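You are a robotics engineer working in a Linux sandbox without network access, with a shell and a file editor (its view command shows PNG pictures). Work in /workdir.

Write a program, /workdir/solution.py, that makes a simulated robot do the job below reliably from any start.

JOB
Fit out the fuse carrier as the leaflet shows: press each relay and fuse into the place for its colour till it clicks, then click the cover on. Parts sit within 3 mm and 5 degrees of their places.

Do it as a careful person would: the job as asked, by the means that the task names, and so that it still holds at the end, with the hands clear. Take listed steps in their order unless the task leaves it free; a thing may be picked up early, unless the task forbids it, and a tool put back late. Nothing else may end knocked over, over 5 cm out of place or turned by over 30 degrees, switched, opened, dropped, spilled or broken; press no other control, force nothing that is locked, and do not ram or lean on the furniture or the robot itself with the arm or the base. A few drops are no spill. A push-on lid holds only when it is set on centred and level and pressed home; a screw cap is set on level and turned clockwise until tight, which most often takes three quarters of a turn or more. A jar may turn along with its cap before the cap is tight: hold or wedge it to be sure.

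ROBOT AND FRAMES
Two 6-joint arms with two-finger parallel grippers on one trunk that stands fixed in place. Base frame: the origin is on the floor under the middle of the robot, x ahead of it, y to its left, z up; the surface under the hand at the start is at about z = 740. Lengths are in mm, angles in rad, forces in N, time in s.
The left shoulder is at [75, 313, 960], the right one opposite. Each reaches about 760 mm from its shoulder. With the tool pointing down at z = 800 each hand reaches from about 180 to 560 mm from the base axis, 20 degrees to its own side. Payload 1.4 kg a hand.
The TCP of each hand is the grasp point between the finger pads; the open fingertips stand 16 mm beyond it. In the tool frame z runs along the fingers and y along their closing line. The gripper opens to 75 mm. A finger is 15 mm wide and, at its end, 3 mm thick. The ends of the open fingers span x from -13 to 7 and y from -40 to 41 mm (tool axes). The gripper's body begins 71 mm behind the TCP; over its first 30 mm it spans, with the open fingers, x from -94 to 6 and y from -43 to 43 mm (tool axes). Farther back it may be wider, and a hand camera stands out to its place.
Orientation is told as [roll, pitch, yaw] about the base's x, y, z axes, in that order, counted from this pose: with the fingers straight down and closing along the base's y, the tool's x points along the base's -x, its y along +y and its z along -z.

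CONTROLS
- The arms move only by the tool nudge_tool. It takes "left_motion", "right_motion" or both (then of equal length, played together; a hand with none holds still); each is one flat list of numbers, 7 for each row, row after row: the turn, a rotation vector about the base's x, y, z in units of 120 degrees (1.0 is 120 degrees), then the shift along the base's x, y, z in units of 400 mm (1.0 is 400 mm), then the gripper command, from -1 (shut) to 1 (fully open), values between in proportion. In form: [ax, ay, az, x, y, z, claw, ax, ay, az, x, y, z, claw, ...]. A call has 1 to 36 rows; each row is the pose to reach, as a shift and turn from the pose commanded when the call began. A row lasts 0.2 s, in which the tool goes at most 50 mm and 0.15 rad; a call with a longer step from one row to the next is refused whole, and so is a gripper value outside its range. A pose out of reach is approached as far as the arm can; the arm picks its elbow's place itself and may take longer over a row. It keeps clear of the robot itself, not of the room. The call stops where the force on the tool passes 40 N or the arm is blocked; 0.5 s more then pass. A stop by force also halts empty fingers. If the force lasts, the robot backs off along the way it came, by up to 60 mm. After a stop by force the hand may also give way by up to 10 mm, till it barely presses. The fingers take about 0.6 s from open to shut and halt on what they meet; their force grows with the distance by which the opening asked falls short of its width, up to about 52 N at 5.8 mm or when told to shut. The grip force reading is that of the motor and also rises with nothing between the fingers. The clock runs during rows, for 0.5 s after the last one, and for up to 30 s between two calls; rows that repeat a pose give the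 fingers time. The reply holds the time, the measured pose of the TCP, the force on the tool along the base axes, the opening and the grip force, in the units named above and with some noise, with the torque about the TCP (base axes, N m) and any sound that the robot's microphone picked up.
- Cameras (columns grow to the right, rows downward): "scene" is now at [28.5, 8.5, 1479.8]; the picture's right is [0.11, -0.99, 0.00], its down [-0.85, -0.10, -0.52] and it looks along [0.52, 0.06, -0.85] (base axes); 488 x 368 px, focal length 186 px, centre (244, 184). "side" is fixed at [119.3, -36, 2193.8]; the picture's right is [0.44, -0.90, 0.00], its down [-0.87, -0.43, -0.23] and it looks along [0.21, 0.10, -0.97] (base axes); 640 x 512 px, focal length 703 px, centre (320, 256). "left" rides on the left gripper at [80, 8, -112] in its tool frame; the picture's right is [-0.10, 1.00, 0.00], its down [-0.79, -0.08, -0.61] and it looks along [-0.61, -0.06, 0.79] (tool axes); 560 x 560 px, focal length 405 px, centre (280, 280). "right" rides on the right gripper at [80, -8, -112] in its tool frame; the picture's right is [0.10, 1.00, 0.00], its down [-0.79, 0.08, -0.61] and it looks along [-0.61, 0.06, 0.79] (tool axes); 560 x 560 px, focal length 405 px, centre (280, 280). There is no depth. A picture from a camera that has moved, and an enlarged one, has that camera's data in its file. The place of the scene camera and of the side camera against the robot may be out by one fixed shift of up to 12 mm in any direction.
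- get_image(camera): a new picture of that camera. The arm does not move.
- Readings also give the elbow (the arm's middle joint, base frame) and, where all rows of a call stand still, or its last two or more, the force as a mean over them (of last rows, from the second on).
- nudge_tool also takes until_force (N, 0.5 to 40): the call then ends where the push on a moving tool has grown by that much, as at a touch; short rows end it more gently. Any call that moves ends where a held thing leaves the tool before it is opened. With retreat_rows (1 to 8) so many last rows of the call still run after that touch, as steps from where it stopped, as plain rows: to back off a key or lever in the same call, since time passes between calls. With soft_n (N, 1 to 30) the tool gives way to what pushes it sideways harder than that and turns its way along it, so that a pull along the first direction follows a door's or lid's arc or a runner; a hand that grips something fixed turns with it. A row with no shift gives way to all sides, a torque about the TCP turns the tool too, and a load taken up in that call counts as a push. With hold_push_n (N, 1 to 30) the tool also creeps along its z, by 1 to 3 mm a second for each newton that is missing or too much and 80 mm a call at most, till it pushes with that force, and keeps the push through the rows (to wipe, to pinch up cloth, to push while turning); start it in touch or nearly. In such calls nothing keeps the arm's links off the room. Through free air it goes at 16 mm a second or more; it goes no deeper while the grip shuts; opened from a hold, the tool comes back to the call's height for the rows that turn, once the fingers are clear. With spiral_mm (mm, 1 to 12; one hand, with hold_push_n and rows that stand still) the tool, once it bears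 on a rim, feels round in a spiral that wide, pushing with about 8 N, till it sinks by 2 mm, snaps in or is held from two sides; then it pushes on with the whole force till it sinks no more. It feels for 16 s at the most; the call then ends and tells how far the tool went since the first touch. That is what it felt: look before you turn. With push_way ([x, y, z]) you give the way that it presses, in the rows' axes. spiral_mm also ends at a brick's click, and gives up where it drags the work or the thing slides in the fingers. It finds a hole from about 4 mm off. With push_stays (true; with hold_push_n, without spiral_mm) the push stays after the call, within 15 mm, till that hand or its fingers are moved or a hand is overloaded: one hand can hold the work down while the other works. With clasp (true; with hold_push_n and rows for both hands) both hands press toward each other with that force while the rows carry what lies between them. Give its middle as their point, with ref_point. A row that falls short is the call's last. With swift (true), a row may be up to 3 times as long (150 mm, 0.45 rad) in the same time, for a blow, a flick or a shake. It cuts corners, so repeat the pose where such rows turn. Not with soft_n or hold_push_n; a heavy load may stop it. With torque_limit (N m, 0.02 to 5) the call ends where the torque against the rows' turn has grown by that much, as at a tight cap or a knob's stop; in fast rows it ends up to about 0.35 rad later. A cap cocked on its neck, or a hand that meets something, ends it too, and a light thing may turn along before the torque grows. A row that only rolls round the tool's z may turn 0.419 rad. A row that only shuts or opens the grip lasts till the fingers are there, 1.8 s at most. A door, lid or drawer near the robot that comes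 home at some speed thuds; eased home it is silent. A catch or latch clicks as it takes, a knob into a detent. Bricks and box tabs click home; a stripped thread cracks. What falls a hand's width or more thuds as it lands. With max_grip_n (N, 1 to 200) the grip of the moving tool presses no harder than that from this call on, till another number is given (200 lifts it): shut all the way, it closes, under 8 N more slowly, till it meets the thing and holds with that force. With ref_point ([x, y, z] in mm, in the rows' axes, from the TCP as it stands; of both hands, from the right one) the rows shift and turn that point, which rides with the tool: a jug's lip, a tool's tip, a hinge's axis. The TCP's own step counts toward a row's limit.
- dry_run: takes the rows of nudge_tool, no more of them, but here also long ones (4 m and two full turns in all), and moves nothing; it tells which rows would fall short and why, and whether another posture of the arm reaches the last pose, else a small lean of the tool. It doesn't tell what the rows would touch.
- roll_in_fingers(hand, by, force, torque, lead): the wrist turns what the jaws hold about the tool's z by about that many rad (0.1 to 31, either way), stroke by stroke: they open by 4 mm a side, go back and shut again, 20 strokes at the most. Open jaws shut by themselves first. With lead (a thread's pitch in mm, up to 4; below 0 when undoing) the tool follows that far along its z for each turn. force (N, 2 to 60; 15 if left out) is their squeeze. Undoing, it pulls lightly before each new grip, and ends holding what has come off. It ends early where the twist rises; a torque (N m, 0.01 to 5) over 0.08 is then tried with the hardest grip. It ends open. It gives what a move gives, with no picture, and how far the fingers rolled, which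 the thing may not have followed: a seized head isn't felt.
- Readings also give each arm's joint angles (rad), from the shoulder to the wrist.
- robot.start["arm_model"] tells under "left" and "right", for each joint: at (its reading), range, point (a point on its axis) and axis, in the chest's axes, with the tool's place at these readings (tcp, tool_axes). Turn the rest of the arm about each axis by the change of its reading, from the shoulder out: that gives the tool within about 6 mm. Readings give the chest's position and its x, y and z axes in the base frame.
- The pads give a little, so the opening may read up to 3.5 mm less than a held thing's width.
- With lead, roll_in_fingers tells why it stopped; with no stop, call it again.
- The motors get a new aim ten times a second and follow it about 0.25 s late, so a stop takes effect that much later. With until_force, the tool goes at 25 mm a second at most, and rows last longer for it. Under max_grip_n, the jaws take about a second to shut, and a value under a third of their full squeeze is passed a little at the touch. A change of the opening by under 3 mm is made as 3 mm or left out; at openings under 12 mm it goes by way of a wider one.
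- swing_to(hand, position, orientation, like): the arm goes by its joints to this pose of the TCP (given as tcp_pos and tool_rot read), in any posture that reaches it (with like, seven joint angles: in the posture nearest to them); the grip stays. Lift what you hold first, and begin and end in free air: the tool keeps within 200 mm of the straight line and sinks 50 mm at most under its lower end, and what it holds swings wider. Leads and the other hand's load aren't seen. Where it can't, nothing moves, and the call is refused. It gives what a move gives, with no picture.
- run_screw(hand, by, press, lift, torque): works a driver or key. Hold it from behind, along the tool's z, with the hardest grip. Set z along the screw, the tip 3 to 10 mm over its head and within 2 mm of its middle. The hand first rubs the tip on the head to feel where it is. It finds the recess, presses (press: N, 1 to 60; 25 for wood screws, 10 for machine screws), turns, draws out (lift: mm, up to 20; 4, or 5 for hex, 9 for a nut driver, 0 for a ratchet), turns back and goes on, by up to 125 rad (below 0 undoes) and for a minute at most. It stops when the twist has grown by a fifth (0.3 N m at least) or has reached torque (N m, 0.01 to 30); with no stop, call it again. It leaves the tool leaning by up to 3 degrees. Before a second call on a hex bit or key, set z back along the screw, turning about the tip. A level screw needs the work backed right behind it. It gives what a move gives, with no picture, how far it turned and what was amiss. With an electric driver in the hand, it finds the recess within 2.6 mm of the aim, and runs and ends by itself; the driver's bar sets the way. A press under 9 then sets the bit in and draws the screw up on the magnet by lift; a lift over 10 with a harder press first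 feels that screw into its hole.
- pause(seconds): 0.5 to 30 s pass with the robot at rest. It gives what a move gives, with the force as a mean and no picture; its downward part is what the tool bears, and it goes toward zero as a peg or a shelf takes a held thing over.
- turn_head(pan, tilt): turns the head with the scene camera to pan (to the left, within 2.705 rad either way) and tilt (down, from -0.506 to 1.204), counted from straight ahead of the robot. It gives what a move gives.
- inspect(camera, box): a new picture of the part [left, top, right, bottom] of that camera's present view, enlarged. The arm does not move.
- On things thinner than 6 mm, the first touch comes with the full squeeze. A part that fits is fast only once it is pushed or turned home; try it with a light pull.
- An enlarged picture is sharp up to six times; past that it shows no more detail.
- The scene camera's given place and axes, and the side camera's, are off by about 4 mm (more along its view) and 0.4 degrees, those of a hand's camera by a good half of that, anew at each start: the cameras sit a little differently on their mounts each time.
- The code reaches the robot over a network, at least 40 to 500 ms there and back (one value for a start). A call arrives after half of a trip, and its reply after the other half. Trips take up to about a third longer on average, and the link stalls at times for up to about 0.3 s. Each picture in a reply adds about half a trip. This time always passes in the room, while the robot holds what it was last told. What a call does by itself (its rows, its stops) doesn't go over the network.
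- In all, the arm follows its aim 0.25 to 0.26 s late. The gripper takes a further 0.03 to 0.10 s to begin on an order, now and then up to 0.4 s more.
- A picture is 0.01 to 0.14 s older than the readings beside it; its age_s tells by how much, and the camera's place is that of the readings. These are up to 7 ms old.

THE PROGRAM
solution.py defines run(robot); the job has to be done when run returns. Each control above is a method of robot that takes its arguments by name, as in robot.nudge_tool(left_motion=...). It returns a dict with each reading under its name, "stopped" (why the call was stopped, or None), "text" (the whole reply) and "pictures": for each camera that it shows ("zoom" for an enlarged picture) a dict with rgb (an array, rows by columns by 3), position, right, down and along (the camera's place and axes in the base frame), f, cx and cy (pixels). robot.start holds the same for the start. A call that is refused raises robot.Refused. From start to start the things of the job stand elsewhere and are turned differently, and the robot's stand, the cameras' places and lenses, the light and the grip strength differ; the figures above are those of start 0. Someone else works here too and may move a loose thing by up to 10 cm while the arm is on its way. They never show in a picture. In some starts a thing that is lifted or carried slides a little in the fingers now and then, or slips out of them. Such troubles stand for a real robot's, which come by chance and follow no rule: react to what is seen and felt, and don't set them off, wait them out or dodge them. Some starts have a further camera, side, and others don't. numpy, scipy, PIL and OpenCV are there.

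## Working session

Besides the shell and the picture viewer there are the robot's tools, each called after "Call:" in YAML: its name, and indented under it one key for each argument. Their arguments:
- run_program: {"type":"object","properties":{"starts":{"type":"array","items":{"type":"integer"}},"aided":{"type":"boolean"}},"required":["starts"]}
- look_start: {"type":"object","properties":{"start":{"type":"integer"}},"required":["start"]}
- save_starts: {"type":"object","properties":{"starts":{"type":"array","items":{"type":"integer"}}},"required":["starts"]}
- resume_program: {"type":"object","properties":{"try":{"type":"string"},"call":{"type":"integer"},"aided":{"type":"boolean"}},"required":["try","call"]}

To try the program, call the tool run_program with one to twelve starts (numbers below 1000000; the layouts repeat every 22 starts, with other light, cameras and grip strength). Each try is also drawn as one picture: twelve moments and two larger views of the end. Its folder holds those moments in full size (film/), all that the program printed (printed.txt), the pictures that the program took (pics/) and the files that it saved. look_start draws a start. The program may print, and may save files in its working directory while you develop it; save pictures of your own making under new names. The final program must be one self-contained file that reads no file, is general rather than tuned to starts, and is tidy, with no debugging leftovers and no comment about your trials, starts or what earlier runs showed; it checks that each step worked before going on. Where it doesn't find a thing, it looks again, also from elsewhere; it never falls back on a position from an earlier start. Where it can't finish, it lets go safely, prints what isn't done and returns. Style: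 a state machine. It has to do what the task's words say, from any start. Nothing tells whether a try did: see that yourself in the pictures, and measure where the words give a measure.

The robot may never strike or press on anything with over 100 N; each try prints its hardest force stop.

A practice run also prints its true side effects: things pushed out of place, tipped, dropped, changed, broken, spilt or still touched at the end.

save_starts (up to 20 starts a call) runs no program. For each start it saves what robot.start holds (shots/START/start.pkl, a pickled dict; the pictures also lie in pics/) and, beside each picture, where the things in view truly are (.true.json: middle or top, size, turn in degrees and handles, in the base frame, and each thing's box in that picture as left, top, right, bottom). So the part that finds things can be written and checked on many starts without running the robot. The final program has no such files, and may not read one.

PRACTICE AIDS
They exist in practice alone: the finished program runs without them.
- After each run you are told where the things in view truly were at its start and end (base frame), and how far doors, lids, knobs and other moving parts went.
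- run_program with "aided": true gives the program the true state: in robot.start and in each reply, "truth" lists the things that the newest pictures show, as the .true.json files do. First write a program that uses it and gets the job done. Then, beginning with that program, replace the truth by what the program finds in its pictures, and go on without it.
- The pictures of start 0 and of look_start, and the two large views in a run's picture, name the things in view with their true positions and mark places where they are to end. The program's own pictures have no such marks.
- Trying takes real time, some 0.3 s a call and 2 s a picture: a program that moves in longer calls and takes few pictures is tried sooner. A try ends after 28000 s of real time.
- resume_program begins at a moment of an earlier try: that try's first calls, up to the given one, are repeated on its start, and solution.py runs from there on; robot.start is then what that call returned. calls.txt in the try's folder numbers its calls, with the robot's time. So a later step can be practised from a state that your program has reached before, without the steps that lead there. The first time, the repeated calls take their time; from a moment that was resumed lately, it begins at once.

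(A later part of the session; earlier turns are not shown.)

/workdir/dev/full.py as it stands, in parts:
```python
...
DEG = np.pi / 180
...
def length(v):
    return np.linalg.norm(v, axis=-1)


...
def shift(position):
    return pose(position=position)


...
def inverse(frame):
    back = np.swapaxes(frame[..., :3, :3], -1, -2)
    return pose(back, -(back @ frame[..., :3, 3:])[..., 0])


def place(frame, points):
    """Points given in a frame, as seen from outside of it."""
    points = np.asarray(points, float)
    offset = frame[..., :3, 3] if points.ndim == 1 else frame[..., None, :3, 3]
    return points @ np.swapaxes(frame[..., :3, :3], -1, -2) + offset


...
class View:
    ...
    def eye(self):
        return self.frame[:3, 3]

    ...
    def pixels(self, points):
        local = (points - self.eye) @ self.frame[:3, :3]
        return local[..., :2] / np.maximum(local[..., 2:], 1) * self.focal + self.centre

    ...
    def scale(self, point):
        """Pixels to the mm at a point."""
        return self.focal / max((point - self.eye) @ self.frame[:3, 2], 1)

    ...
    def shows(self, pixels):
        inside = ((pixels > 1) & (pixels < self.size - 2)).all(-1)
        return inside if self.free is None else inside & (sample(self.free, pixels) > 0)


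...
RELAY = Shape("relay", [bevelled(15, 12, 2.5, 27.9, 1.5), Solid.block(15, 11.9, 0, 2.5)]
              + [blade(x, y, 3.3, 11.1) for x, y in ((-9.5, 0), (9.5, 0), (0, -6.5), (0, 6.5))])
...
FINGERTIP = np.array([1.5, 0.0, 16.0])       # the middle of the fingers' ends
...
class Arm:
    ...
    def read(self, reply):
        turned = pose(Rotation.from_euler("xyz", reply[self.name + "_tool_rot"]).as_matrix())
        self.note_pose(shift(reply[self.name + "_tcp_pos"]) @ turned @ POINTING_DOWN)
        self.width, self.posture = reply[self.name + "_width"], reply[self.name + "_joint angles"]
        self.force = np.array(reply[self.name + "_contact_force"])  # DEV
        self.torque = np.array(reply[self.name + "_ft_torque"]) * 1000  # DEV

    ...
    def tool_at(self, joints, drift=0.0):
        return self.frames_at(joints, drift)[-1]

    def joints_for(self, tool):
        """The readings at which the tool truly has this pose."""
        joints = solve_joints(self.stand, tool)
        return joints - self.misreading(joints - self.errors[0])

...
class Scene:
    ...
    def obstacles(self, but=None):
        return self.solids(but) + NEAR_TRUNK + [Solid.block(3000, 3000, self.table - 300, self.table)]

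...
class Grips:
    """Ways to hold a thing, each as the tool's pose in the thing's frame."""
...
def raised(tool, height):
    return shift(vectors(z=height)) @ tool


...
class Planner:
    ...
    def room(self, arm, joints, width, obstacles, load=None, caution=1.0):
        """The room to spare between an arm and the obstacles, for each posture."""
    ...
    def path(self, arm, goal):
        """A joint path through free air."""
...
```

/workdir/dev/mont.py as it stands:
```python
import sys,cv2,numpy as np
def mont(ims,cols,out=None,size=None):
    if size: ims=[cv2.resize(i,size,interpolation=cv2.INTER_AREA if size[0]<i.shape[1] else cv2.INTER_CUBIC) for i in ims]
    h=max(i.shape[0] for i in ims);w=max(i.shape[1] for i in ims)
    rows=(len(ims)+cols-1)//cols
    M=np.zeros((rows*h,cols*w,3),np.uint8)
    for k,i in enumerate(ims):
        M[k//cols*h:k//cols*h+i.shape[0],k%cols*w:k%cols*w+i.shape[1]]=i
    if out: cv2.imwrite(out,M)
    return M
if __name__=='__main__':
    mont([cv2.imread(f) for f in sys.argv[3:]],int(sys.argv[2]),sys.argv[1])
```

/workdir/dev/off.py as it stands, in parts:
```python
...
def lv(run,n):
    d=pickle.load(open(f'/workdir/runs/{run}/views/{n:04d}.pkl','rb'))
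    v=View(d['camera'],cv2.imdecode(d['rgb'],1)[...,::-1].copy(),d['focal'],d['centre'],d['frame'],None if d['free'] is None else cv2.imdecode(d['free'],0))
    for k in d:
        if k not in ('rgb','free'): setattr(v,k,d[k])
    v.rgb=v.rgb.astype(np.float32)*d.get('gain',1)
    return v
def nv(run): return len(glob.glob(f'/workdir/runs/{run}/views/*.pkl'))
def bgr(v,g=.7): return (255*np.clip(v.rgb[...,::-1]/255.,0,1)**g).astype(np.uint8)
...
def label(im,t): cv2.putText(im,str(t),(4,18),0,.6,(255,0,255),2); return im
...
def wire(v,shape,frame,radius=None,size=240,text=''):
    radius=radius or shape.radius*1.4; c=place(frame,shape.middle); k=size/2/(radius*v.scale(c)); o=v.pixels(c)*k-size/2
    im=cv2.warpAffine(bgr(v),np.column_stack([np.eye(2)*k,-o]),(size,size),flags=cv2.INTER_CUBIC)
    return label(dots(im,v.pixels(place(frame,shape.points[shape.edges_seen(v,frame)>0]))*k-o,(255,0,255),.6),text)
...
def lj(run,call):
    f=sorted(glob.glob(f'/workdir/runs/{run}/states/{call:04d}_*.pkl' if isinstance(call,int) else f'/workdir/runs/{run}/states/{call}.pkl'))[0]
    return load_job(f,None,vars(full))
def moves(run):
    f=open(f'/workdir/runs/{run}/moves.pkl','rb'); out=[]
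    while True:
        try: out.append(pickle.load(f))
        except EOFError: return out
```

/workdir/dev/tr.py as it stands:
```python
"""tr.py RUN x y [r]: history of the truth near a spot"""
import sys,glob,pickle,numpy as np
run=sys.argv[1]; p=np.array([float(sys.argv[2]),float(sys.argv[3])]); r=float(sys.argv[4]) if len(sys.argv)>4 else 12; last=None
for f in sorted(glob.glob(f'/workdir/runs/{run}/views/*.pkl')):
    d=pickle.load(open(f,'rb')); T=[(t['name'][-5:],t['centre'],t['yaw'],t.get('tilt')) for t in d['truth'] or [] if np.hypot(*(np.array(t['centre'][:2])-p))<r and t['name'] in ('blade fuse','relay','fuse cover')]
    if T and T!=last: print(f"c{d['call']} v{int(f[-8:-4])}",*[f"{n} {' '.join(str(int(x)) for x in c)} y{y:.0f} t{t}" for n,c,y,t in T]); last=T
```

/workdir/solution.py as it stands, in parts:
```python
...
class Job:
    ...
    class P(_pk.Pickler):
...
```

```bash
cd /workdir; dev/sm 030 | sed -E 's/ [A-Z][0-9]@[0-9]+:ag(Pag)?Hs\.pc//g; s/stopped in row [0-9]+ \((left|right) hand\): the held thing[^]]*/SLIP/g; s/<stopped in row>//g'
```

```text
030_start2  K1@117:ags.pc K4@269:aDagPagHs.pc F4@585:agHPagHs.pc F5@679:aDagPagHs.pc F7@854:aDagPagHs.pcV cover@1028:agPags.pc$ 1226s
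030_start21  K3@247:ags.pc F2@395:agHs..pc F3@459:aDagHs..pc F7@723:agPagHs..pc F8@802:agH[c819 no clear path]H<the arm can't >s.pcV cover@877:ags[c887 SLIP]ags.pc$ 1162s
030_start25  K3@228:aDagPagHs.pc F2@428:agHs...pc F3@499:aDagHs.pc F4@579:agPagHs..pcV cover@905:ags......pc$ 1134s
030_start27  K1@123:agHs[c155 SLIP]aDagHs..pc K2@269:ags.pc K3@310:agPags.pc K4@367:agPags.pc F1@422:aDagH<the arm can't >s.pc F3@564:agHs..pc F6@768:aDagHs.pc F7@852:agPagHs.pc F8@930:?aD?aD?aD?aDaDaDaDaDagPagHs.pcV cover@1246:ags.pc$ 1536s
030_start28  K1@117:agP[c126 SLIP]agHs.pc K3@253:agPags.pc K4@308:?agPagHs.pc F2@446:aDaDaDagHs..pc F3@581:agHs..pc F5@701:aDaDagHs..pc F6@816:aDaDagPagHs..pc F8@1001:aDaDagPagHs.pcV cover@1139:ags..pc$ 1485s
030_start31  K1@120:agHs...pc K3@251:agHs......[c322 the part doesn't go in]s[c327 SLIP]?[c425 no black relay is to be seen]?a[c477 the thing is out of reach]a[c492 =]a[c505 =] K4@518:agPags.pc K3@575:a[c575 =]a[c588 =]a[c601 =]a[c614 =]a[c627 =]$ 1373s
030_start36  K3@269:a[c272 the thing isn't where it was]aDagPagHs.pc K4@387:ags.pc F5@650:aDagPagHs.pc F6@747:aDaDaDagPagHs.pcV cover@1028:ags.pc$ 1301s
030_start8  K1@123:agH[c133 SLIP]agHs.pc K2@208:agHPagPagPagPagPagPagPagPagPagPagPagPagPagPagPagPagPagPagPagPagPagPagPagPagPagPagPa$ 638s
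```

```bash
cd /workdir && python dev/tr.py 030_start27 535 100 90 | grep relay | cut -c1-200 | tail; grep -n -i "stopped" runs/030_start27/log.txt | cut -c1-220 | head; grep "sits K1" runs/030_start27/log.txt
```

```text
c476 v96  fuse 507 133 744 y-13 t90  fuse 479 58 808 y84 t0 relay 531 37 789 y83 t0
c484 v98  fuse 507 133 744 y-13 t90  fuse 479 57 785 y84 t0 relay 531 37 789 y83 t0
c778 v155  fuse 479 57 785 y84 t0 relay 531 37 789 y83 t0
c944 v185  fuse 479 57 785 y84 t0 relay 532 39 790 y84 t6
c974 v189  fuse 479 57 785 y84 t0 relay 532 39 791 y84 t6
c1003 v193  fuse 479 57 785 y84 t0 relay 532 39 791 y84 t7
c1032 v197  fuse 479 57 785 y84 t0 relay 533 39 794 y84 t10
c1058 v200  fuse 479 57 785 y84 t0 relay 534 40 795 y85 t15
c1089 v204  fuse 479 57 785 y84 t0 relay 536 41 796 y85 t22
c1117 v207  fuse 479 57 785 y84 t0 relay 543 169 772 y-2 t90
117:c155 v39 228s   stopped right stopped in row 5 (right hand): the held thing left the tool; the commanded pose is now the measured one
118:c155 v39 228s SETBACK stopped in row 5 (right hand): the held thing left the tool; the commanded pose is now the measured one
335:c468 v94 601s   stopped left the arm can't go there
678:c908 v178 1164s   stopped right stopped in row 13 (right hand): the force on the tool passed its limit at 40 N (the readings are from after the stop); the commanded pose is now the measured one
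c251 v56 356s   sits K1 True 0.79 0.90 1.00 [-0.01 0.15 0.02 -0.12 0.48 -0.28]
c1219 v224 1489s   sits K1 True 0.42 0.72 1.00 [ 0. -0.02 -0.37 2.01 -2.23 0.41]
```

```bash
cd /workdir && dev/lg 030_start27 895 912 | cut -c1-170;  dev/lg 030_start27 928 1150 | grep -v -E "settle|STATE (RECOVER|CHOOSE|DECIDE|APPR)" | cut -c1-150; python dev/tr.py 030_start27 588 -20 45 | cut -c1-100 | tail -12
```

```text
c898 v175 1149s STATE DECIDE F7 t=1491
c899 v176 1149s   hold right 8.00 0.84 0.89 0.58 [-0.06 0.27 -0.03 -0.09 0. 0.17]
c899 v176 1149s   held [0] [-22.51] [0.83] [0.24 0.72 9.37] 0.38
c899 v176 1149s STATE SET_IN F7 t=1491
c903 v177 1155s   hold right 8.00 0.83 0.92 0.60 [ 0.08 -0.04 -0.04 0.06 0. 0.05]
c905 v178 1158s   settle [0.05 0.87 0.18]
c906 v178 1159s   landed 1.90 [-0.96 0.04 10.1 ] [-1.4 -0.7 1.9]
c907 v178 1162s   borne 6.75 [0.1 0.16 5.25] [-1.4 -0.9 1.9]
c907 v178 1162s STATE PRESS F7 t=1506
c908 v178 1164s   TEXT heard: snap
c908 v178 1164s   stopped right stopped in row 13 (right hand): the force on the tool passed its limit at 40 N (the readings are from after the stop); the commanded pose 
c908 v178 1164s   push 22.00 1 [-0.14 0.36 -0.45 -0.12 -0.11 0.05] [-2.3 0.2 2.6]
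c910 v178 1166s STATE CHECK F7 t=1513
c912 v180 1168s   sits F7 True 0.85 0.91 1.00 [-0.3 0.03 -0.03 -0.02 0.2 -0.04]
c912 v180 1168s STATE CHOOSE F7 t=1513
c930 v182 1180s STATE SEARCH F8 t=1520
c933 v183 1186s   reach left yellow [581.63 -26.01 744.31] 0.00 [-30.64]
c936 v184 1191s   seen 0.85 0.94 1.00 [-0.74 -1.35 0.39 -0.55 -0.42 -0.42] 0.25
c936 v184 1191s STATE DRAG F8 t=1545
c959 v186 1211s gone fuse yellow [635.64 84.6 744.31] 0.01 0.01 1.00
c959 v186 1213s STATE SEARCH F8 t=1568
c962 v187 1220s   reach left yellow [579.84 -28.57 744.31] 0.00 [-29.41]
c965 v188 1224s   seen 0.84 0.93 1.00 [-0.42 0.18 0.27 -0.65 -0.48 -1.11] 0.10
c965 v188 1224s STATE DRAG F8 t=1592
c989 v190 1246s gone fuse yellow [632.38 78.51 744.31] 0.01 0.01 1.00
c989 v190 1248s STATE SEARCH F8 t=1616
c992 v191 1255s   reach left yellow [580.94 -26.07 744.31] 0.00 [-21.11]
c995 v192 1258s   seen 0.85 0.93 1.00 [-0.63 -0.37 0.17 -0.62 -0.35 0.17] 0.01
c995 v192 1258s STATE DRAG F8 t=1641
c1018 v194 1278s gone fuse yellow [632.89 77.55 744.31] 0.01 0.01 1.00
c1018 v194 1280s STATE SEARCH F8 t=1664
c1021 v195 1287s   reach left yellow [581.28 -25.25 744.31] 0.00 [-19.6]
c1024 v196 1289s   seen 0.84 0.93 1.00 [-1.12 -1.33 0.29 -0.69 -0.36 -0.81] 0.12
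c1024 v196 1289s STATE DRAG F8 t=1689
c1028 v196 1297s   TEXT heard: pop
c1047 v198 1312s   reach left yellow [583.46 -18.02 744.31] 0.00 [7.97]
c1050 v199 1317s   seen 0.82 0.90 1.00 [-0.85 -5.15 0.25 -0.68 -0.39 -0.59] 0.08
c1050 v199 1317s STATE DRAG F8 t=1731
c1073 v201 1339s   reach left yellow [584.17 -13.48 744.31] 0.00 [9.93]
c1076 v202 1343s   seen 0.84 0.90 0.96 [-3.62 -8.7 0.08 -0.6 -0.52 -2.96] -0.07
c1076 v202 1344s   reach left yellow [580.66 -22.64 744.31] 0.00 [20.94]
c1079 v203 1346s   seen 0.85 0.93 0.92 [-0.51 -0.28 0.43 -0.5 -0.36 -0.27] 0.31
c1079 v203 1346s STATE DRAG F8 t=1777
c1104 v205 1366s   reach left yellow [579.28 -17.06 744.31] 0.00 [26.95]
c1107 v206 1371s   seen 0.84 0.92 1.00 [ 3.14 -1.27 0.6 -0.67 -0.53 -0.3 ] 0.43
c1107 v206 1371s STATE DRAG F8 t=1821
c1132 v208 1393s   reach left yellow [584.38 -9.72 744.31] 0.00 [21.64]
c1135 v209 1398s   seen 0.84 0.87 1.00 [-0.29 -3.89 0.3 -0.59 -0.36 -1.57] 0.14
c1135 v209 1398s STATE DRAG F8 t=1866
c9 v1  fuse 588 -31 744 y-73 t90
c944 v185  fuse 586 -34 744 y-12 t90
c974 v189  fuse 586 -32 744 y-13 t90
c1003 v193  fuse 587 -31 744 y-15 t90
c1032 v197  fuse 588 -30 744 y-16 t90
c1058 v200  fuse 586 -29 744 y-19 t90
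c1089 v204  fuse 588 -25 744 y-19 t90
c1117 v207  fuse 590 -19 744 y-21 t90
```

```bash
cd /workdir/dev && cat > w8.py <<'E'
from off import *
np.set_printoptions(precision=1)
run='030_start27'; M=moves(run)
for c in (936,965,1024,1050,1107,1135):
    job=lj(run,f'{c:04d}_DRAG'); r=job.reach; th=job.thing; arm=r.arm; P=job.planner
    start=job.seen@r.grip; move=(r.frame-th.frame)[:3,3]
    T=shift(np.outer(np.linspace(0,1,16),move))@start; J=arm.joints_for(T)
    print(c,move,r.force,'z',start[:3,2],'x',start[:3,0],'in carrier',place(inverse(job.scene.carrier),th.middle))
    print('   ',P.room(arm,J,0,job.scene.obstacles(th)[:-1],caution=0))
    for m in M:
        if c<m['call']<c+7 and m['goal'] is not None and m['arm']==arm.name: print('     ',m['call'],len(m['aims']),place(arm.tool_at(m['q1']),FINGERTIP)-place(arm.tool_at(m['goal']),FINGERTIP),end='')
    print()
ims=[]
for n in (184,196,209,224):
    v=lv(run,n); im=bgr(v)
    ims.append(label(cv2.resize(im,(320,320)),n))
cv2.imwrite('/workdir/v/m1.png',np.hstack(ims))
E
python w8.py
```

```text
936 [ 71.6 124.6   0. ] 3.15 z [ 0.3 -0.5 -0.8] x [ 0.4  0.9 -0.4] in carrier [-21.7  84.6 -35.5]
    [ 2.5 -2.1 -7.8 -5.9 -1.5  7.4  9.1  9.1  9.1 12.  19.2 21.8 22.6 26.4 30.3 32. ]
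      937 7 [ 1.9 -0.9  1. ]      938 3 [ 0.1  0.5 -0.9]      939 6 [0.2 1.4 0.9]      940 32 [-17.9 -11.9  -8.8]      941 9 [-2.4 -0.4 -2.3]      942 1 [2.4 1.6 0.9]
965 [ 71.3 123.3   0. ] 3.15 z [ 0.2 -0.5 -0.8] x [ 0.4  0.8 -0.4] in carrier [-20.4  83.2 -35.5]
    [ 1.7 -2.  -8.  -6.7 -2.   6.7  8.9  8.9  8.9 10.6 17.8 21.6 21.6 24.6 30.1 30.9]
      966 7 [ 0.1  0.7 -0.9]      967 3 [0.4 0.6 1.4]      968 4 [ 0.5  0.3 -0.9]      969 6 [0.7 0.3 0.6]      970 32 [-19.4 -15.5  -8.9]      971 9 [-0.8 -0.9 -1.6]
1024 [ 72.1 124.8   0. ] 3.15 z [ 0.2 -0.5 -0.8] x [ 0.4  0.9 -0.4] in carrier [-22.3  83.7 -35.5]
    [ 1.6 -3.3 -7.9 -6.4 -0.4  7.5  9.1  9.1  9.1 12.4 19.7 21.8 22.2 26.9 30.4 32. ]
      1025 7 [ 0.9 -0.4 -0.1]      1026 2 [ 0.9  1.5 -0.2]      1027 6 [0.4 0.4 0.9]      1028 32 [ -72.  -117.9   10.2]      1029 8 [-1.7  1.  -1.5]      1030 1 [ 1.2 -0.2  0.6]
1050 [ 71.8 128.5  -0. ] 3.15 z [ 0.3 -0.4 -0.8] x [ 0.2  0.9 -0.4] in carrier [-26.   85.8 -35.5]
    [ 3.4  4.1 -3.6 -7.9 -7.2  0.7  9.2  9.2 10.5 13.2 16.7 24.2 28.3 31.  32.  32. ]
      1051 7 [ 2.  -1.1  1.3]      1052 4 [0.6 1.6 0.7]      1053 6 [1.2 0.1 2.6]      1054 33 [ -73.4 -120.6   -0.1]      1055 8 [-2.2 -2.   1.2]      1056 1 [0.1 0.5 1.7]
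1107 [ 67.7 124.6  -0. ] 3.15 z [ 0.3 -0.5 -0.8] x [ 0.1  0.9 -0.5] in carrier [-30.8  85.2 -35.5]
    [ 6.3 -0.3 -3.  -3.  -3.   5.2 13.9 17.8 20.2 22.8 27.1 32.  32.  32.  32.  32. ]
      1108 7 [1.4 0.  0.4]      1109 3 [ 1.2  0.2 -0.2]      1110 3 [ 0.2  0.6 -1.2]      1111 3 [-1.6  2.7 -4.1]      1112 6 [1.1 0.4 0.5]      1113 32 [ -68.8 -117.3    1.6]
1135 [ 71.3 127.5   0. ] 3.15 z [ 0.3 -0.4 -0.9] x [ 0.2  0.9 -0.3] in carrier [-35.6  86.3 -35.5]
    [ 6.  -1.8 -3.2 -3.2 -1.3  7.6 11.9 12.2 14.9 17.6 23.7 29.2 31.9 32.  32.  32. ]
      1136 7 [ 0.2 -0.6  0.4]      1137 6 [-0.5  1.9  0.6]      1138 33 [-4.7 -8.7 -0.3]      1139 9 [-1.7  0.8 -0.1]      1140 1 [-0.2  0.4  0.1]
```

View /workdir/v/m1.png

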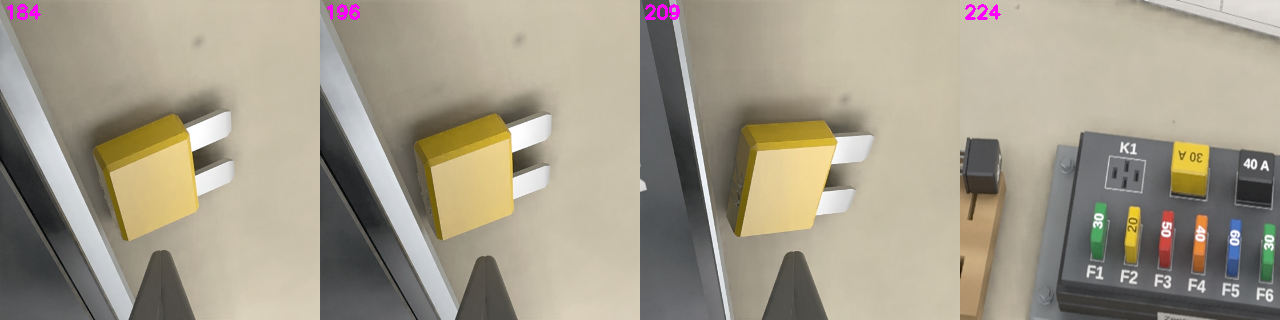

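```bash
cd /workdir && dev/lg 030_start8 208 290 | grep -v -E "settle|STATE (RECOVER|CHOOSE|DECIDE|APPR|GRASP)|at grasp" | cut -c1-130; echo; dev/lg 030_start31 262 330 | grep -v -E "STATE (RECOVER|CHOOSE|DECIDE|APPR)" | cut -c1-120; grep -h "heard" runs/0[23]*/log.txt | sed 's/.*heard/heard/' | sort | uniq -c
```

```text
c208 v49 261s   reach right yellow [ 354.4 -415.3 751.86] 42.00 [97.5]
c211 v50 264s   seen 0.82 0.98 1.00 [-1.71 -1.95 -0.03 0.13 0.25 0.39] -0.07
c219 v51 271s   hold right 29.20 0.82 0.97 0.83 [ 0.21 0.45 -0.58 0.16 -0. 0.25]
c219 v51 271s   held [0] [97.84] [0.96] [ 0.5 -3.12 13.82] inf
c219 v51 272s   handover 0.74 [0.1 0.1 0.1]
c219 v51 272s STATE HAND_OVER K2 t=304
c224 v52 282s   hold right 29.20 0.84 0.95 0.83 [ 0.04 -0.05 -0.04 0.14 -0.01 0.09]
c225 v53 283s   taker sees 0.87 0.97 0.67 [-0.76 -0.6 0.87 -0.27 0.19 0.06]
c228 v54 286s   taker sees 0.88 0.97 0.67 [-0.18 -0.13 -0.13 0.01 0.02 -0.14]
c235 v55 295s   hold left 23.00 0.85 0.93 0.83 [-0.32 -0.16 0.08 0.08 -0. 0.07]
c235 v55 295s   held [1] [-7.52] [0.86] [-0.13 -0.14 14.64] inf
c235 v55 295s STATE PUT_DOWN K2 t=329
c235 v55 296s   put down 1.86 2.52 0.24
c239 v55 309s   laid [ 0.01 -0.52 -0.41 -0.01 -0.13 0.04] [274. -32. 750.96]
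c241 v55 310s   reach left yellow [274. -32. 766.16] 36.00 [-0.]
c244 v56 312s   seen 0.86 0.97 1.00 [-0.52 0.14 -1.04 -0.6 0.01 0.12] -1.15
c250 v57 316s   hold left 23.00 0.88 0.94 0.83 [-0.44 -0.17 -0.66 -0.11 0.01 0.07]
c250 v57 316s   held [1] [-0.25] [0.86] [-0.76 -0.19 14.64] inf
c250 v57 316s STATE PUT_DOWN K2 t=352
c250 v57 317s   put down 1.84 2.52 0.22
c254 v57 321s   laid [ 1.41 -1.61 -1.46 -0.19 -0.06 0.25] [296. 34. 750.96]
c256 v57 323s   reach left yellow [296. 34. 766.16] 36.00 [-0.]
c259 v58 324s   seen 0.86 0.97 1.00 [ 1.2 -1.16 -1.26 -0.51 -0.1 0.16] -1.36
c264 v59 328s   hold left 23.00 0.87 0.94 0.81 [-0.52 -0.18 -0.59 -0.03 0.01 0.04]
c264 v59 328s   held [1] [0.15] [0.86] [ 0.4 -0.19 14.47] inf
c264 v59 328s STATE PUT_DOWN K2 t=371
c264 v59 329s   put down 1.84 2.52 0.22
c268 v59 333s   laid [ 1.05 -1.42 -1.23 0.06 0.03 -0.14] [318. 56. 750.96]
c270 v59 335s   reach left yellow [318. 56. 766.16] 36.00 [-0.]
c273 v60 336s   seen 0.84 0.98 1.00 [ 0.91 -1.24 -1.34 -0.52 -0.32 -0.2 ] -1.45
c278 v61 341s   hold left 23.00 0.87 0.94 0.82 [ 0.16 -0.14 -0.16 -0.04 0.01 0.07]
c278 v61 341s   held [1] [0.22] [0.93] [-0.24 -0.15 14.22] inf
c278 v61 341s STATE PUT_DOWN K2 t=390
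c278 v61 341s   put down 1.84 2.52 0.22
c282 v61 346s   laid [ 1.75 -1.78 -1.41 -0.16 -0.12 -0.07] [296. 34. 750.96]
c284 v61 347s   reach left yellow [296. 34. 766.16] 36.00 [-0.]
c287 v62 349s   seen 0.85 0.98 1.00 [ 1.51 -1.54 -0.96 -0.5 -0.2 -0.11] -1.06

c264 v65 364s   hold right 29.40 0.77 0.85 0.87 [ 0.25 -0.02 -0.23 0.02 0.01 0.02]
c265 v66 365s   taker sees 0.73 0.84 0.51 [-4.83 4. -1.26 0.54 0.68 0.63]
c266 v66 367s   settle [ 1.5 2.67 -0.44]
c267 v66 368s   settle [ 1.95 2.95 -0.7 ]
c268 v66 370s   settle [ 0.98 1.18 -0.06]
c269 v67 371s   taker sees 0.79 0.87 0.52 [-0.06 -0.97 -2.18 0.04 0.06 -0.03]
c270 v67 373s   settle [ 0.62 1.34 -0.97]
c271 v67 374s   settle [-0.52 -0.95 0.02]
c277 v68 387s   hold left 23.20 0.74 0.98 0.91 [ 0.77 -0.23 1.33 -0.16 -0.01 -0.01]
c277 v68 387s   held [1] [-52.76] [0.93] [ 0.94 0.25 14.19] 1.42
c277 v68 387s STATE SET_IN K3 t=464
c281 v69 399s   hold left 23.20 0.64 0.98 0.90 [-0.36 -0. 0.33 0.02 -0. 0.4 ]
c283 v70 401s   settle [-1.19 -1.73 -2.01]
c284 v70 402s   settle [-0.18 -1.56 -0.44]
c285 v70 403s   settle [-2.17 -2.02 1.95]
c286 v70 405s   landed 0.26 [-1.32 -2.16 10.84] [-2.4 0.1 0.5]
c288 v71 408s   hold left 23.20 0.48 0.85 0.90 [ 0.24 0.09 -2.16 -0.03 0. -0.07]
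c290 v72 410s   settle [-2.38 -1.92 -0.52]
c291 v72 411s   settle [-0.43 -1.3 0.69]
c292 v72 412s   settle [ 0.16 -0.99 0.4 ]
c293 v72 414s   landed -0.06 [ 0.3 -2.09 11.16] [-0.7 0. -0.6]
c294 v72 416s   borne -0.19 [ 2.76 -1.81 11.29] [-0.8 2.1 1.7]
c296 v73 419s   hold left 23.20 0.54 0.95 0.90 [-0.21 0.25 -0.18 -0.4 0. 0.06]
c298 v74 421s   settle [ 0.56 4.21 -0.78]
c299 v74 422s   settle [ 1.72 1.57 -0.23]
c300 v74 423s   settle [ 1.88 1.53 -0.62]
c301 v74 425s   landed -0.54 [ 0.54 -2.65 11.64] [-0.4 0.5 -0.1]
c303 v75 428s   hold left 23.20 0.52 0.84 0.87 [-2.76 0.09 -2.71 -0.14 0. 0.2 ]
c305 v76 431s   settle [-0.24 -3.72 0.8 ]
c306 v76 432s   settle [ 0.3 -2.79 0.93]
c307 v76 433s   settle [-0.84 -2.69 0.92]
c308 v76 435s   landed -4.30 [-0.18 -3.93 15.4 ] [ 0. -1.6 0.2]
c310 v77 438s   hold left 23.20 0.43 0.78 0.87 [ 0.07 0.03 0.17 -0.05 -0. -0.02]
c312 v78 441s   settle [ 1.96 2.8 -0.1 ]
c313 v78 441s   settle [0.69 2.68 0.46]
c314 v78 443s   settle [1.89 0.42 1.22]
c315 v78 445s   landed -4.40 [ 1.55 -4.91 15.5 ] [-0.6 0.9 1.5]
c317 v79 447s   hold left 23.20 0.45 0.90 0.86 [-0.18 -0.23 2.7 -0.04 -0. 0.15]
c319 v80 450s   settle [-1.19 -3.83 0.91]
c320 v80 451s   settle [-3.4 -1.78 0.67]
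c321 v80 452s   settle [-0.3 -2.45 -0.79]
c322 v80 454s   landed -0.69 [ 0.05 -2.64 11.79] [ 3.3 -1.3 0.4]
c322 v80 454s SETBACK the part doesn't go in
c324 v81 457s   hold left 22.90 0.72 0.98 0.90 [ 2.75 -0.15 2.44 0.37 0. -0.2 ]
c324 v81 457s   held [1] [-52.77] [0.93] [ 0.19 0.31 14.18] 3.44
c324 v81 457s STATE SET_IN K3 t=537
c327 v81 460s   stopped left stopped in row 6 (left hand): the held thing left the tool; the commanded pose is now the m
c327 v81 460s SETBACK stopped in row 6 (left hand): the held thing left the tool; the commanded pose is now the measured
      1 heard: pop
    351 heard: snap
      3 heard: snap | stops so far: 3, the hardest at 44 N
      1 heard: thud
```

```bash
cd /workdir/dev && cat > w9.py <<'E'
from off import *
import os,re
np.set_printoptions(precision=1)
rows=[]
for d in sorted(glob.glob('/workdir/runs/02[5-9]*')+glob.glob('/workdir/runs/03*')):
    run=os.path.basename(d); L=open(d+'/log.txt').read().split('\n')
    for i,l in enumerate(L):
        if 'STATE SET_IN' in l:
            j=next((k for k in range(i+1,len(L)) if 'STATE' in L[k]),None)
            if j is None: continue
            land=[np.array(x.split('[')[1].strip(' ]').split(),float) for x in L[i:j] if 'landed' in x]
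            if not land: continue
            try: job=lj(run,f'{int(l.split()[0][1:]):04d}_SET_IN')
            except Exception as e: continue
            a=job.holder; shape=a.part.shape; held=Grips(shape,inverse(a.hold)[None])
            tool=job.scene.carrier@job.reach.frame@inverse(a.hold); q=a.joints_for(tool)
            rows.append(dict(run=run,c=l.split()[0],name=job.socket.name,col=a.part.colour,ang=held.angle[0]/DEG,n=len(land),ok='PRESS' in L[j],miss=length(land[0][:2]),q=q,dist=length((tool[:3,3]-a.base)[:2]),arm=a.name,shape=shape.name))
pickle.dump(rows,open('/tmp/rows.pkl','wb'))
for lo,hi in ((-60,-49),(-49,-41),(-41,-34),(-34,-26),(-26,-19),(-19,-11),(-11,0),(0,45)):
    R=[r for r in rows if lo<r['ang']<=hi and r['shape']!='cover']
    print(lo,hi,len(R),np.bincount([r['n'] for r in R]),'miss',np.mean([r['miss'] for r in R]).round(1))
for r in rows:
    if r['n']>2 or r['ang']<-41: print(r['run'],r['c'],r['name'],r['col'],r['arm'],round(r['ang']),r['n'],r['ok'],round(r['miss'],1),round(r['dist']),r['q'])
E
python w9.py
```

```text
-60 -49 18 [ 0 17  0  0  0  0  1] miss 1.1
-49 -41 15 [0 9 2 2 1 0 1] miss 1.5
-41 -34 41 [ 0 29 10  1  0  0  1] miss 1.7
-34 -26 57 [ 0 47  7  0  2  1] miss 1.0
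-26 -19 113 [  0 102   6   0   4   0   1] miss 0.8
-19 -11 39 [ 0 38  1] miss 0.7
-11 0 13 [ 0 13] miss 0.9
0 45 0 [] miss nan
025_start5 c1016 cover dark right -24 6 False 1.7 504 [ 0.6  0.8  1.2  0.8 -0.2  0.7]
025_start5 c1069 cover dark right -24 6 False 7.0 506 [ 0.5  0.8  1.2  0.7 -0.2  0.6]
025_start5 c1120 cover dark right -24 6 False 4.4 505 [ 0.5  0.8  1.2  0.7 -0.2  0.6]
025_start5 c1187 cover dark right -13 3 True 2.3 501 [ 0.5  1.   0.9  1.1 -0.1  0.7]
025_start6 c899 F2 yellow left -30 4 True 2.8 562 [-0.6  1.   1.1  0.6  0.2 -0.3]
025_start9 c463 F3 red right -22 4 True 1.6 507 [ 0.6  0.9  1.2  0.7 -0.2  0.7]
025_start9 c549 F4 orange right -23 6 True 1.6 489 [ 0.6  0.8  1.4  0.6 -0.2  0.7]
026_start0 c1072 F6 green right -30 4 True 1.4 556 [ 0.8  1.   1.1  0.6 -0.3  0.5]
026_start1 c776 F6 green right -22 4 True 1.3 486 [ 0.5  0.8  1.4  0.6 -0.2  0.4]
028_start4 c606 F4 orange right -30 5 True 2.2 516 [ 0.8  0.8  1.4  0.4 -0.3  0.7]
028_start7 c480 F2 yellow right -23 4 True 1.8 546 [ 0.7  1.1  0.9  0.8 -0.2  0.5]
028_start7 c841 F7 orange right -22 4 True 1.0 503 [ 0.5  0.8  1.3  0.6 -0.1  0.2]
029_start15 c779 F5 blue right -44 6 True 4.2 605 [ 0.9  1.1  0.9  0.6 -0.5  0.6]
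029_start16 c271 K3 black left -52 1 True 1.1 582 [-0.4  1.1  0.9  0.6 -0.8  1.1]
029_start16 c312 K4 blue left -53 1 True 0.7 605 [-0.8  1.   1.3  0.1  0.6 -0.5]
029_start16 c443 F2 yellow right -45 4 True 1.8 596 [ 0.9  1.1  1.   0.4 -0.6  0.7]
029_start16 c1195 cover dark right -54 1 True 0.3 571 [ 0.7  0.8  1.5  0.  -0.6  0.5]
029_start17 c375 K4 blue right -53 1 True 0.7 427 [ 0.4  0.5  2.3 -0.5 -0.5  0.4]
029_start18 c180 K2 yellow right -52 1 True 2.0 552 [ 0.7  0.8  1.6 -0.1 -0.6  0.5]
029_start19 c127 K1 black left -53 1 True 2.4 423 [-0.2  0.4  2.4 -0.6  0.2 -0.3]
029_start19 c450 F2 yellow right -51 1 True 0.7 622 [ 1.1  1.2  0.8  0.6 -0.7  0.8]
029_start19 c545 F3 red right -45 2 True 4.0 604 [ 1.   1.2  0.8  0.6 -0.6  0.8]
029_start19 c626 F4 orange right -38 3 True 2.5 592 [ 0.9  1.2  0.8  0.7 -0.5  0.8]
029_start19 c991 cover dark right -48 3 True 1.2 603 [ 0.7  1.2  0.7  0.7  0.7 -0.8]
029_start20 c142 K1 black left -53 1 True 0.8 494 [-0.4  0.6  2.  -0.3  0.5 -0.5]
029_start20 c413 K4 blue left -45 1 True 1.3 596 [-0.4  1.1  0.9  0.6 -0.6  0.8]
029_start20 c467 F1 green right -45 1 True 0.6 610 [ 0.9  1.1  1.   0.4 -0.5  0.6]
029_start20 c524 F2 yellow right -37 6 True 2.3 592 [ 0.9  1.1  0.9  0.6 -0.4  0.6]
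029_start20 c1065 cover dark right -42 1 True 1.3 586 [ 0.7  0.9  1.2  0.4 -0.4  0.4]
030_start2 c127 K1 black left -52 1 True 0.7 427 [-0.1  0.4  2.4 -0.6  0.2 -0.1]
030_start21 c160 K1 black right -53 1 True 1.4 616 [ 0.4  1.2  0.7  0.6  0.7 -0.7]
030_start21 c218 K2 yellow right -45 1 True 0.5 583 [ 0.4  1.2  0.8  0.7  0.6 -0.8]
030_start21 c258 K3 black right -52 1 True 0.4 547 [ 0.6  0.8  1.6 -0.  -0.6  0.6]
030_start21 c365 F1 green right -45 1 True 0.2 591 [ 0.8  1.1  0.9  0.6 -0.6  0.8]
030_start21 c911 cover dark right -54 1 True 1.0 543 [ 0.7  0.8  1.6  0.1 -0.6  0.6]
030_start25 c398 F1 green right -52 1 True 1.3 626 [ 1.1  1.2  0.9  0.4 -0.6  0.6]
030_start25 c454 F2 yellow right -44 3 True 1.6 600 [ 1.   1.1  0.9  0.5 -0.5  0.6]
030_start25 c549 F3 red right -45 1 True 0.7 591 [ 1.   1.   1.1  0.4 -0.5  0.5]
030_start25 c916 cover dark right -54 6 True 1.3 590 [ 0.6  1.1  0.8  0.7  0.9 -1. ]
030_start27 c277 K2 yellow right -52 1 True 1.3 536 [ 0.7  0.8  1.7 -0.  -0.6  0.6]
030_start27 c389 K4 blue right -52 1 True 0.6 475 [ 0.5  0.6  2.1 -0.3 -0.4  0.4]
030_start28 c167 K1 black left -45 1 True 1.1 607 [-0.6  1.   1.2  0.2  0.2 -0.2]
030_start28 c223 K2 yellow right -45 1 True 1.7 570 [ 0.3  1.1  1.   0.6  0.7 -0.9]
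030_start28 c279 K3 black right -52 1 True 0.9 537 [ 0.5  0.8  1.7 -0.2 -0.5  0.5]
030_start28 c904 F6 green left -43 2 True 1.6 605 [-0.8  1.1  1.   0.4  0.4 -0.5]
030_start31 c147 K1 black left -45 3 True 2.2 542 [-0.4  1.   1.1  0.8 -0.8  1.1]
030_start31 c277 K3 black left -53 6 False 2.5 594 [-0.5  1.1  0.9  0.5 -0.8  0.9]
030_start31 c546 K4 blue right -52 1 True 1.0 474 [ 0.5  0.6  2.1 -0.4 -0.4  0.4]
030_start36 c396 K4 blue right -53 1 True 0.3 439 [ 0.3  0.4  2.3 -0.5 -0.4  0.3]
030_start36 c858 F6 green left -45 1 True 0.6 615 [-1.   1.1  0.9  0.5  0.5 -0.6]
030_start36 c932 F7 orange left -51 1 True 0.6 625 [-1.   1.1  0.9  0.4  0.6 -0.6]
030_start8 c177 K1 black left -45 1 True 0.7 579 [-0.5  0.9  1.4  0.1  0.3 -0.3]
numpy/_core/fromnumeric.py:3860: RuntimeWarning: Mean of empty slice.
  return _methods._mean(a, axis=axis, dtype=dtype,
numpy/_core/_methods.py:144: RuntimeWarning: invalid value encountered in scalar divide
  ret = ret.dtype.type(ret / rcount)
```

```bash
cd /workdir/dev && python tr.py 030_start31 510 -85 45 | cut -c1-100 | tail -14; grep -E "black" ../runs/030_start31/log.txt | awk '{c=substr($1,2)+0} c>=327 && c<=500' | cut -c1-120 | head -40; cat > w4.py <<'E'
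from off import *
np.set_printoptions(precision=1)
run='030_start31'; ims=[]
job=lj(run,'0277_SET_IN'); a=job.holder; tool=job.scene.carrier@job.reach.frame@inverse(a.hold)
print((job.scene.carrier@job.reach.frame)[:3,3],[job.planner.room(a,a.joints_for(raised(tool,h)),24,job.scene.obstacles(),caution=0).round(1) for h in (0,11,20)],(tool@a.mount)[:3,3])
for n in (69,70,75,76):
    v=lv(run,n); A=v.arms['left']
    ims.append(wire(v,RELAY,A['tool']@A['hold'],45 if n%2 else 90,320,n))
cv2.imwrite('/workdir/v/m1.png',np.hstack(ims))
E
python w4.py
```

```text
c281 v69 relay 520 -85 810 y-96 t1
c288 v71 relay 520 -83 806 y-96 t1
c296 v73 relay 520 -82 808 y-96 t1
c303 v75 relay 520 -87 804 y-97 t1
c310 v77 relay 518 -84 804 y-97 t1
c317 v79 relay 518 -86 805 y-96 t2
c324 v81 relay 521 -83 828 y-97 t1
c333 v82 relay 489 -94 792 y-111 t90
c390 v94 529s   no relay black [119.45 318.15 751.97] 23.57 0.60 0.91 0.19
c393 v95 532s   no relay black [146.17 454.42 766.78] 80.56 0.41 0.92 1.00
c425 v103 583s SETBACK no black relay is to be seen
c477 v114 643s   found relay black [ 130.21 -395.23 751.97] 42.85 0.64 0.96 0.30
[520.6 -83.5 780. ] [np.float64(9.8), np.float64(17.1), np.float64(18.3)] [545.2  63.9 807.9]
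```

View /workdir/v/m1.png

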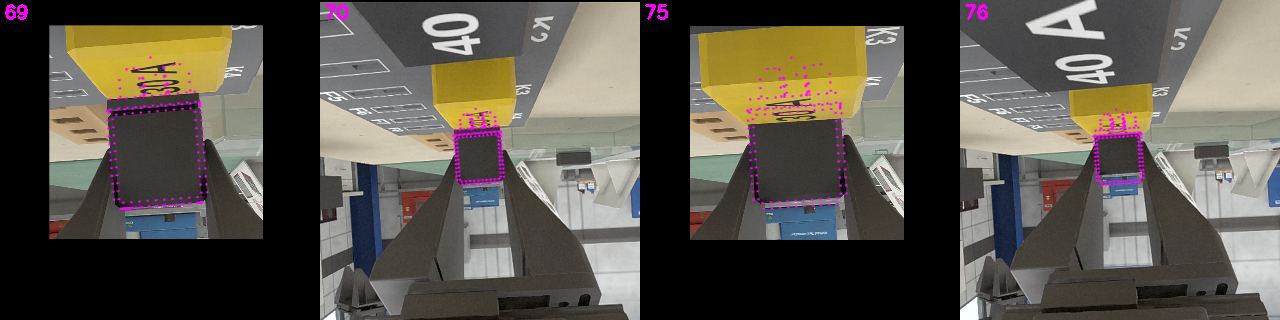

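```bash
cd /workdir/dev && cat > w4.py <<'E'
from off import *
np.set_printoptions(precision=1)
run='030_start31'; ims=[]; c=np.array([489,-94,792.])
for n in range(82,nv(run)+1):
    v=lv(run,n)
    if v.shows(v.pixels(c)) and v.scale(c)>0.6 and len(ims)<10 and (v.camera!='scene' or n<85):
        r=90; size=256; k=size/2/(r*v.scale(c)); o=v.pixels(c)*k-size/2
        ims.append(label(cv2.warpAffine(bgr(v),np.column_stack([np.eye(2)*k,-o]),(size,size),flags=cv2.INTER_CUBIC),n))
cv2.imwrite('/workdir/v/m1.png',np.vstack([np.hstack(ims[:5]),np.hstack(ims[5:10])]))
E
python w4.py; sed -n 1,139p ../src/d_carrier.py | cut -c1-170
```

```text
# ------------------------------------------------------------- the carrier
# Its frame lies in the middle of its top, x from F1 to F8 and y toward the relays.

CARRIER_HEIGHT = 40.0
CARRIER_HALF = np.array([125.0, 58.5])
RELAY_PITCH, FUSE_PITCH = 56.0, 28.0
RELAY_PLACES = vectors(RELAY_PITCH * (np.arange(4) - 1.5), 26.5)
FUSE_PLACES = vectors(FUSE_PITCH * (np.arange(8) - 3.5), -26.5)


def printed_strokes():
    """The straight white strokes on the carrier: x0, y0, x1, y1 and width."""
    def outline(x, y):
        return [(-x, -y, x, -y, 0.8), (-x, y, x, y, 0.8), (-x, -y, -x, y, 0.8), (x, -y, x, y, 0.8)]

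    letter_k = [(-6.15, 16.6, -6.15, 25.2, 1.8)]
    letter_f = [(-5.74, -28.5, -5.74, -20.0, 1.8), (-4.7, -20.2, -0.3, -20.2, 1.4), (-4.7, -24.2, -0.5, -24.2, 1.4)]
    marks = [(RELAY_PLACES, outline(15.8, 12.8) + letter_k), (FUSE_PLACES, outline(5.33, 15.35) + letter_f)]
    return np.vstack([np.array(strokes) + (x, y, x, y, 0) for places, strokes in marks for x, y, _ in places])


def print_samples():
    """Points along the strokes, with each stroke's direction and width."""
    rows = []
    for x0, y0, x1, y1, width in printed_strokes():
        start, run = vectors(x0, y0), vectors(x1 - x0, y1 - y0)
        count = max(1, int(length(run) / 2.5))
        rows += [np.r_[start + run * (i + 0.5) / count, unit(run), width] for i in range(count)]
    rows = np.array(rows)
    return rows[:, :3], rows[:, 3:6], rows[:, 6]


def print_template():
    """The carrier's top at one pixel to the mm."""
    image = np.zeros((112 * 4, 244 * 4), np.float32)
    for x0, y0, x1, y1, width in np.round((printed_strokes() + (122, 56, 122, 56, 0)) * 4).astype(int):
        cv2.line(image, (x0, y0), (x1, y1), 1, width)
    return blur(cv2.resize(image, (244, 112), interpolation=cv2.INTER_AREA), 1.3)


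PRINT_POINTS, PRINT_DIRECTIONS, PRINT_WIDTHS = print_samples()
PRINT_TEMPLATE = print_template()


def match_carrier(view, frame, reach):
    """Slide the print over the picture, up to `reach` mm from a guess; gives a better guess."""
    half = np.array([122, 56]) + reach
    x, y = np.meshgrid(*(np.arange(-h, h, 0.5) + 0.25 for h in half))
    pixels = view.pixels(place(frame, vectors(x, y)))
    white = np.log(sample(view.rgb.min(-1).astype(np.float32), pixels) + 20)
    ridges = np.minimum(white - cv2.morphologyEx(white, cv2.MORPH_OPEN, np.ones((9, 9))), 0.45)
    seen = view.shows(pixels)
    layers = np.dstack([ridges * seen, seen]).astype(np.float32)
    layers = blur(cv2.resize(layers, tuple(2 * half), interpolation=cv2.INTER_AREA), 1)
    template = PRINT_TEMPLATE - PRINT_TEMPLATE.mean()
    steps = np.arange(-(reach // 10), reach // 10 + 1)
    best = (-np.inf, None, None)
    for yaw, scale in itertools.product(2 * DEG * steps, 1 + 0.015 * steps[steps % 2 == 0]):
        linear = turn(2, yaw)[:2, :2] * scale
        warp = np.column_stack([linear, half - 0.5 - linear @ (half - 0.5)])
        ridges, shown = cv2.split(cv2.warpAffine(
            layers, warp, tuple(2 * half), flags=cv2.INTER_LINEAR | cv2.WARP_INVERSE_MAP))
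        agreement, energy, expected = (
            cv2.matchTemplate(a, b, cv2.TM_CCORR)
            for a, b in ((ridges, template), (ridges ** 2, np.ones_like(template)), (shown, template ** 2)))
        _, top, _, corner = cv2.minMaxLoc(agreement / np.sqrt((energy + 5) * (expected + 20)))
        if top > best[0]:
            best = (top, linear, linear @ (np.array(corner) - reach))
    points = PRINT_POINTS[::5]
    found = view.pixels(place(frame, vectors(*(points[:, :2] @ best[1].T + best[2]).T)))

    def errors(twist):
        return np.r_[(view.pixels(place(frame @ from_twist(twist), points)) - found).ravel(), twist[3:5] * 150]

    return frame @ from_twist(least_squares(errors, np.zeros(6)).x)


def match_print(view, frame, reach, hidden):
    """Look for each printed stroke up to `reach` mm to either side of where it should be."""
    steps = np.arange(-reach - 2, reach + 2.01, 0.1)
    sideways = np.cross(PRINT_DIRECTIONS, EZ)
    pixels = view.pixels(place(frame, PRINT_POINTS[:, None] + steps[:, None] * sideways[:, None]))
    profile = cv2.GaussianBlur(sample(view.rgb.min(-1).astype(np.float32), pixels), (21, 1), 3.5)
    flanks = np.where(PRINT_WIDTHS[:, None] > 1, np.maximum(profile[:, 2:-38], profile[:, 38:-2]),
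                      np.maximum(profile[:, 8:-32], profile[:, 32:-8]))
    ridge = profile[:, 20:-20] - flanks
    peak, rows = ridge.argmax(1), np.arange(len(ridge))
    height = ridge[rows, peak]
    good = view.shows(pixels).all(1) & ~hidden & (height > 8) & (peak > 0) & (peak < ridge.shape[1] - 1)
    window = np.arange(-15, 16)
    crest = profile[rows[:, None], peak[:, None] + 20 + window] - (profile[rows, peak + 20] - 0.6 * height)[:, None]
    crest = np.maximum(crest, 1e-6)
    offsets = steps[peak + 20] + 0.1 * (crest @ window) / crest.sum(1)
    found, normals = across(view, place(frame, PRINT_POINTS + offsets[:, None] * sideways),
                            PRINT_DIRECTIONS @ frame[:3, :3].T)
    return Matches(view, PRINT_POINTS[good], found[good], normals[good], np.ones(good.sum()))


def fit_carrier(view, frame, spread, blockers=(), rough=False):
    """The carrier's exact pose from its print, or None where the print doesn't bear it out."""
    def support(candidate):
        return (np.abs(match_print(view, candidate, 1, hidden).misses(candidate)) < 0.3).sum()

    expected = frame
    hidden = hidden_by(blockers, place(frame, PRINT_POINTS), view.eye)
    for reach in (4, 4, 3, 2, 1.5, 1):
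        matches = match_print(view, frame, reach, hidden)
        if len(matches.points) < 25:
            return None
        frame = fit_pose(frame, [matches], 0.35 * reach, expected, spread)
    visible = (view.shows(view.pixels(place(frame, PRINT_POINTS))) & ~hidden).sum()
    trace("  carrier", view.camera, support(frame), visible, offset_between(expected, frame) / [1, 1, 1, DEG, DEG, DEG])
    if support(frame) < max(25, (0.4 if rough else 0.35) * visible):
        return None
    if rough:   # the print repeats, so a fit from a rough guess may be a whole relay's place out
        rivals = [frame @ shift(EX * way * RELAY_PITCH) for way in (-1, 1)]
        rival = max((fit_pose(r, [match_print(view, r, 1.5, hidden)], 0.5, r, spread) for r in rivals), key=support)
        frame = rival if support(rival) > 1.1 * support(frame) else frame
    return frame


def carrier_guesses(view, table):
    """Poses of the places that are dark and full of fine white print, best first."""
    x, y = np.meshgrid(np.arange(200, 900, 2.0), np.arange(-640, 640, 2.0))
    pixels = view.pixels(vectors(x, y, table + CARRIER_HEIGHT))
    grey = np.log(sample(view.rgb.max(-1).astype(np.float32), pixels) + 20)
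    ground = cv2.morphologyEx(grey, cv2.MORPH_OPEN, np.ones((5, 5)))
    seen = view.shows(pixels)
    dark = np.clip((np.median(grey[seen]) - ground) / 0.25 - 1, 0, 1) * seen
    printed = (dark * np.minimum(blur((grey - ground) * dark, 5), 0.06))[::2, ::2]
    x, y = x[::2, ::2], y[::2, ::2]
    offsets = vectors(*np.meshgrid(np.arange(-140, 141, 4.0), np.arange(-140, 141, 4.0)))
    yaws = np.arange(-180, 0, 3) * DEG
    tops = [(abs(place(turn(2, -yaw), offsets)[..., :2]) < CARRIER_HALF).all(-1) for yaw in yaws]
    scores = np.array([cv2.filter2D(printed, -1, top / top.sum(), borderType=cv2.BORDER_CONSTANT) for top in tops])
    for _ in range(4):
        k, row, column = np.unravel_index(scores.argmax(), scores.shape)
        yield shift((x[row, column], y[row, column], table + CARRIER_HEIGHT)) @ turn(2, yaws[k])
        scores[:, np.hypot(x - x[row, column], y - y[row, column]) < 60] = -np.inf
```

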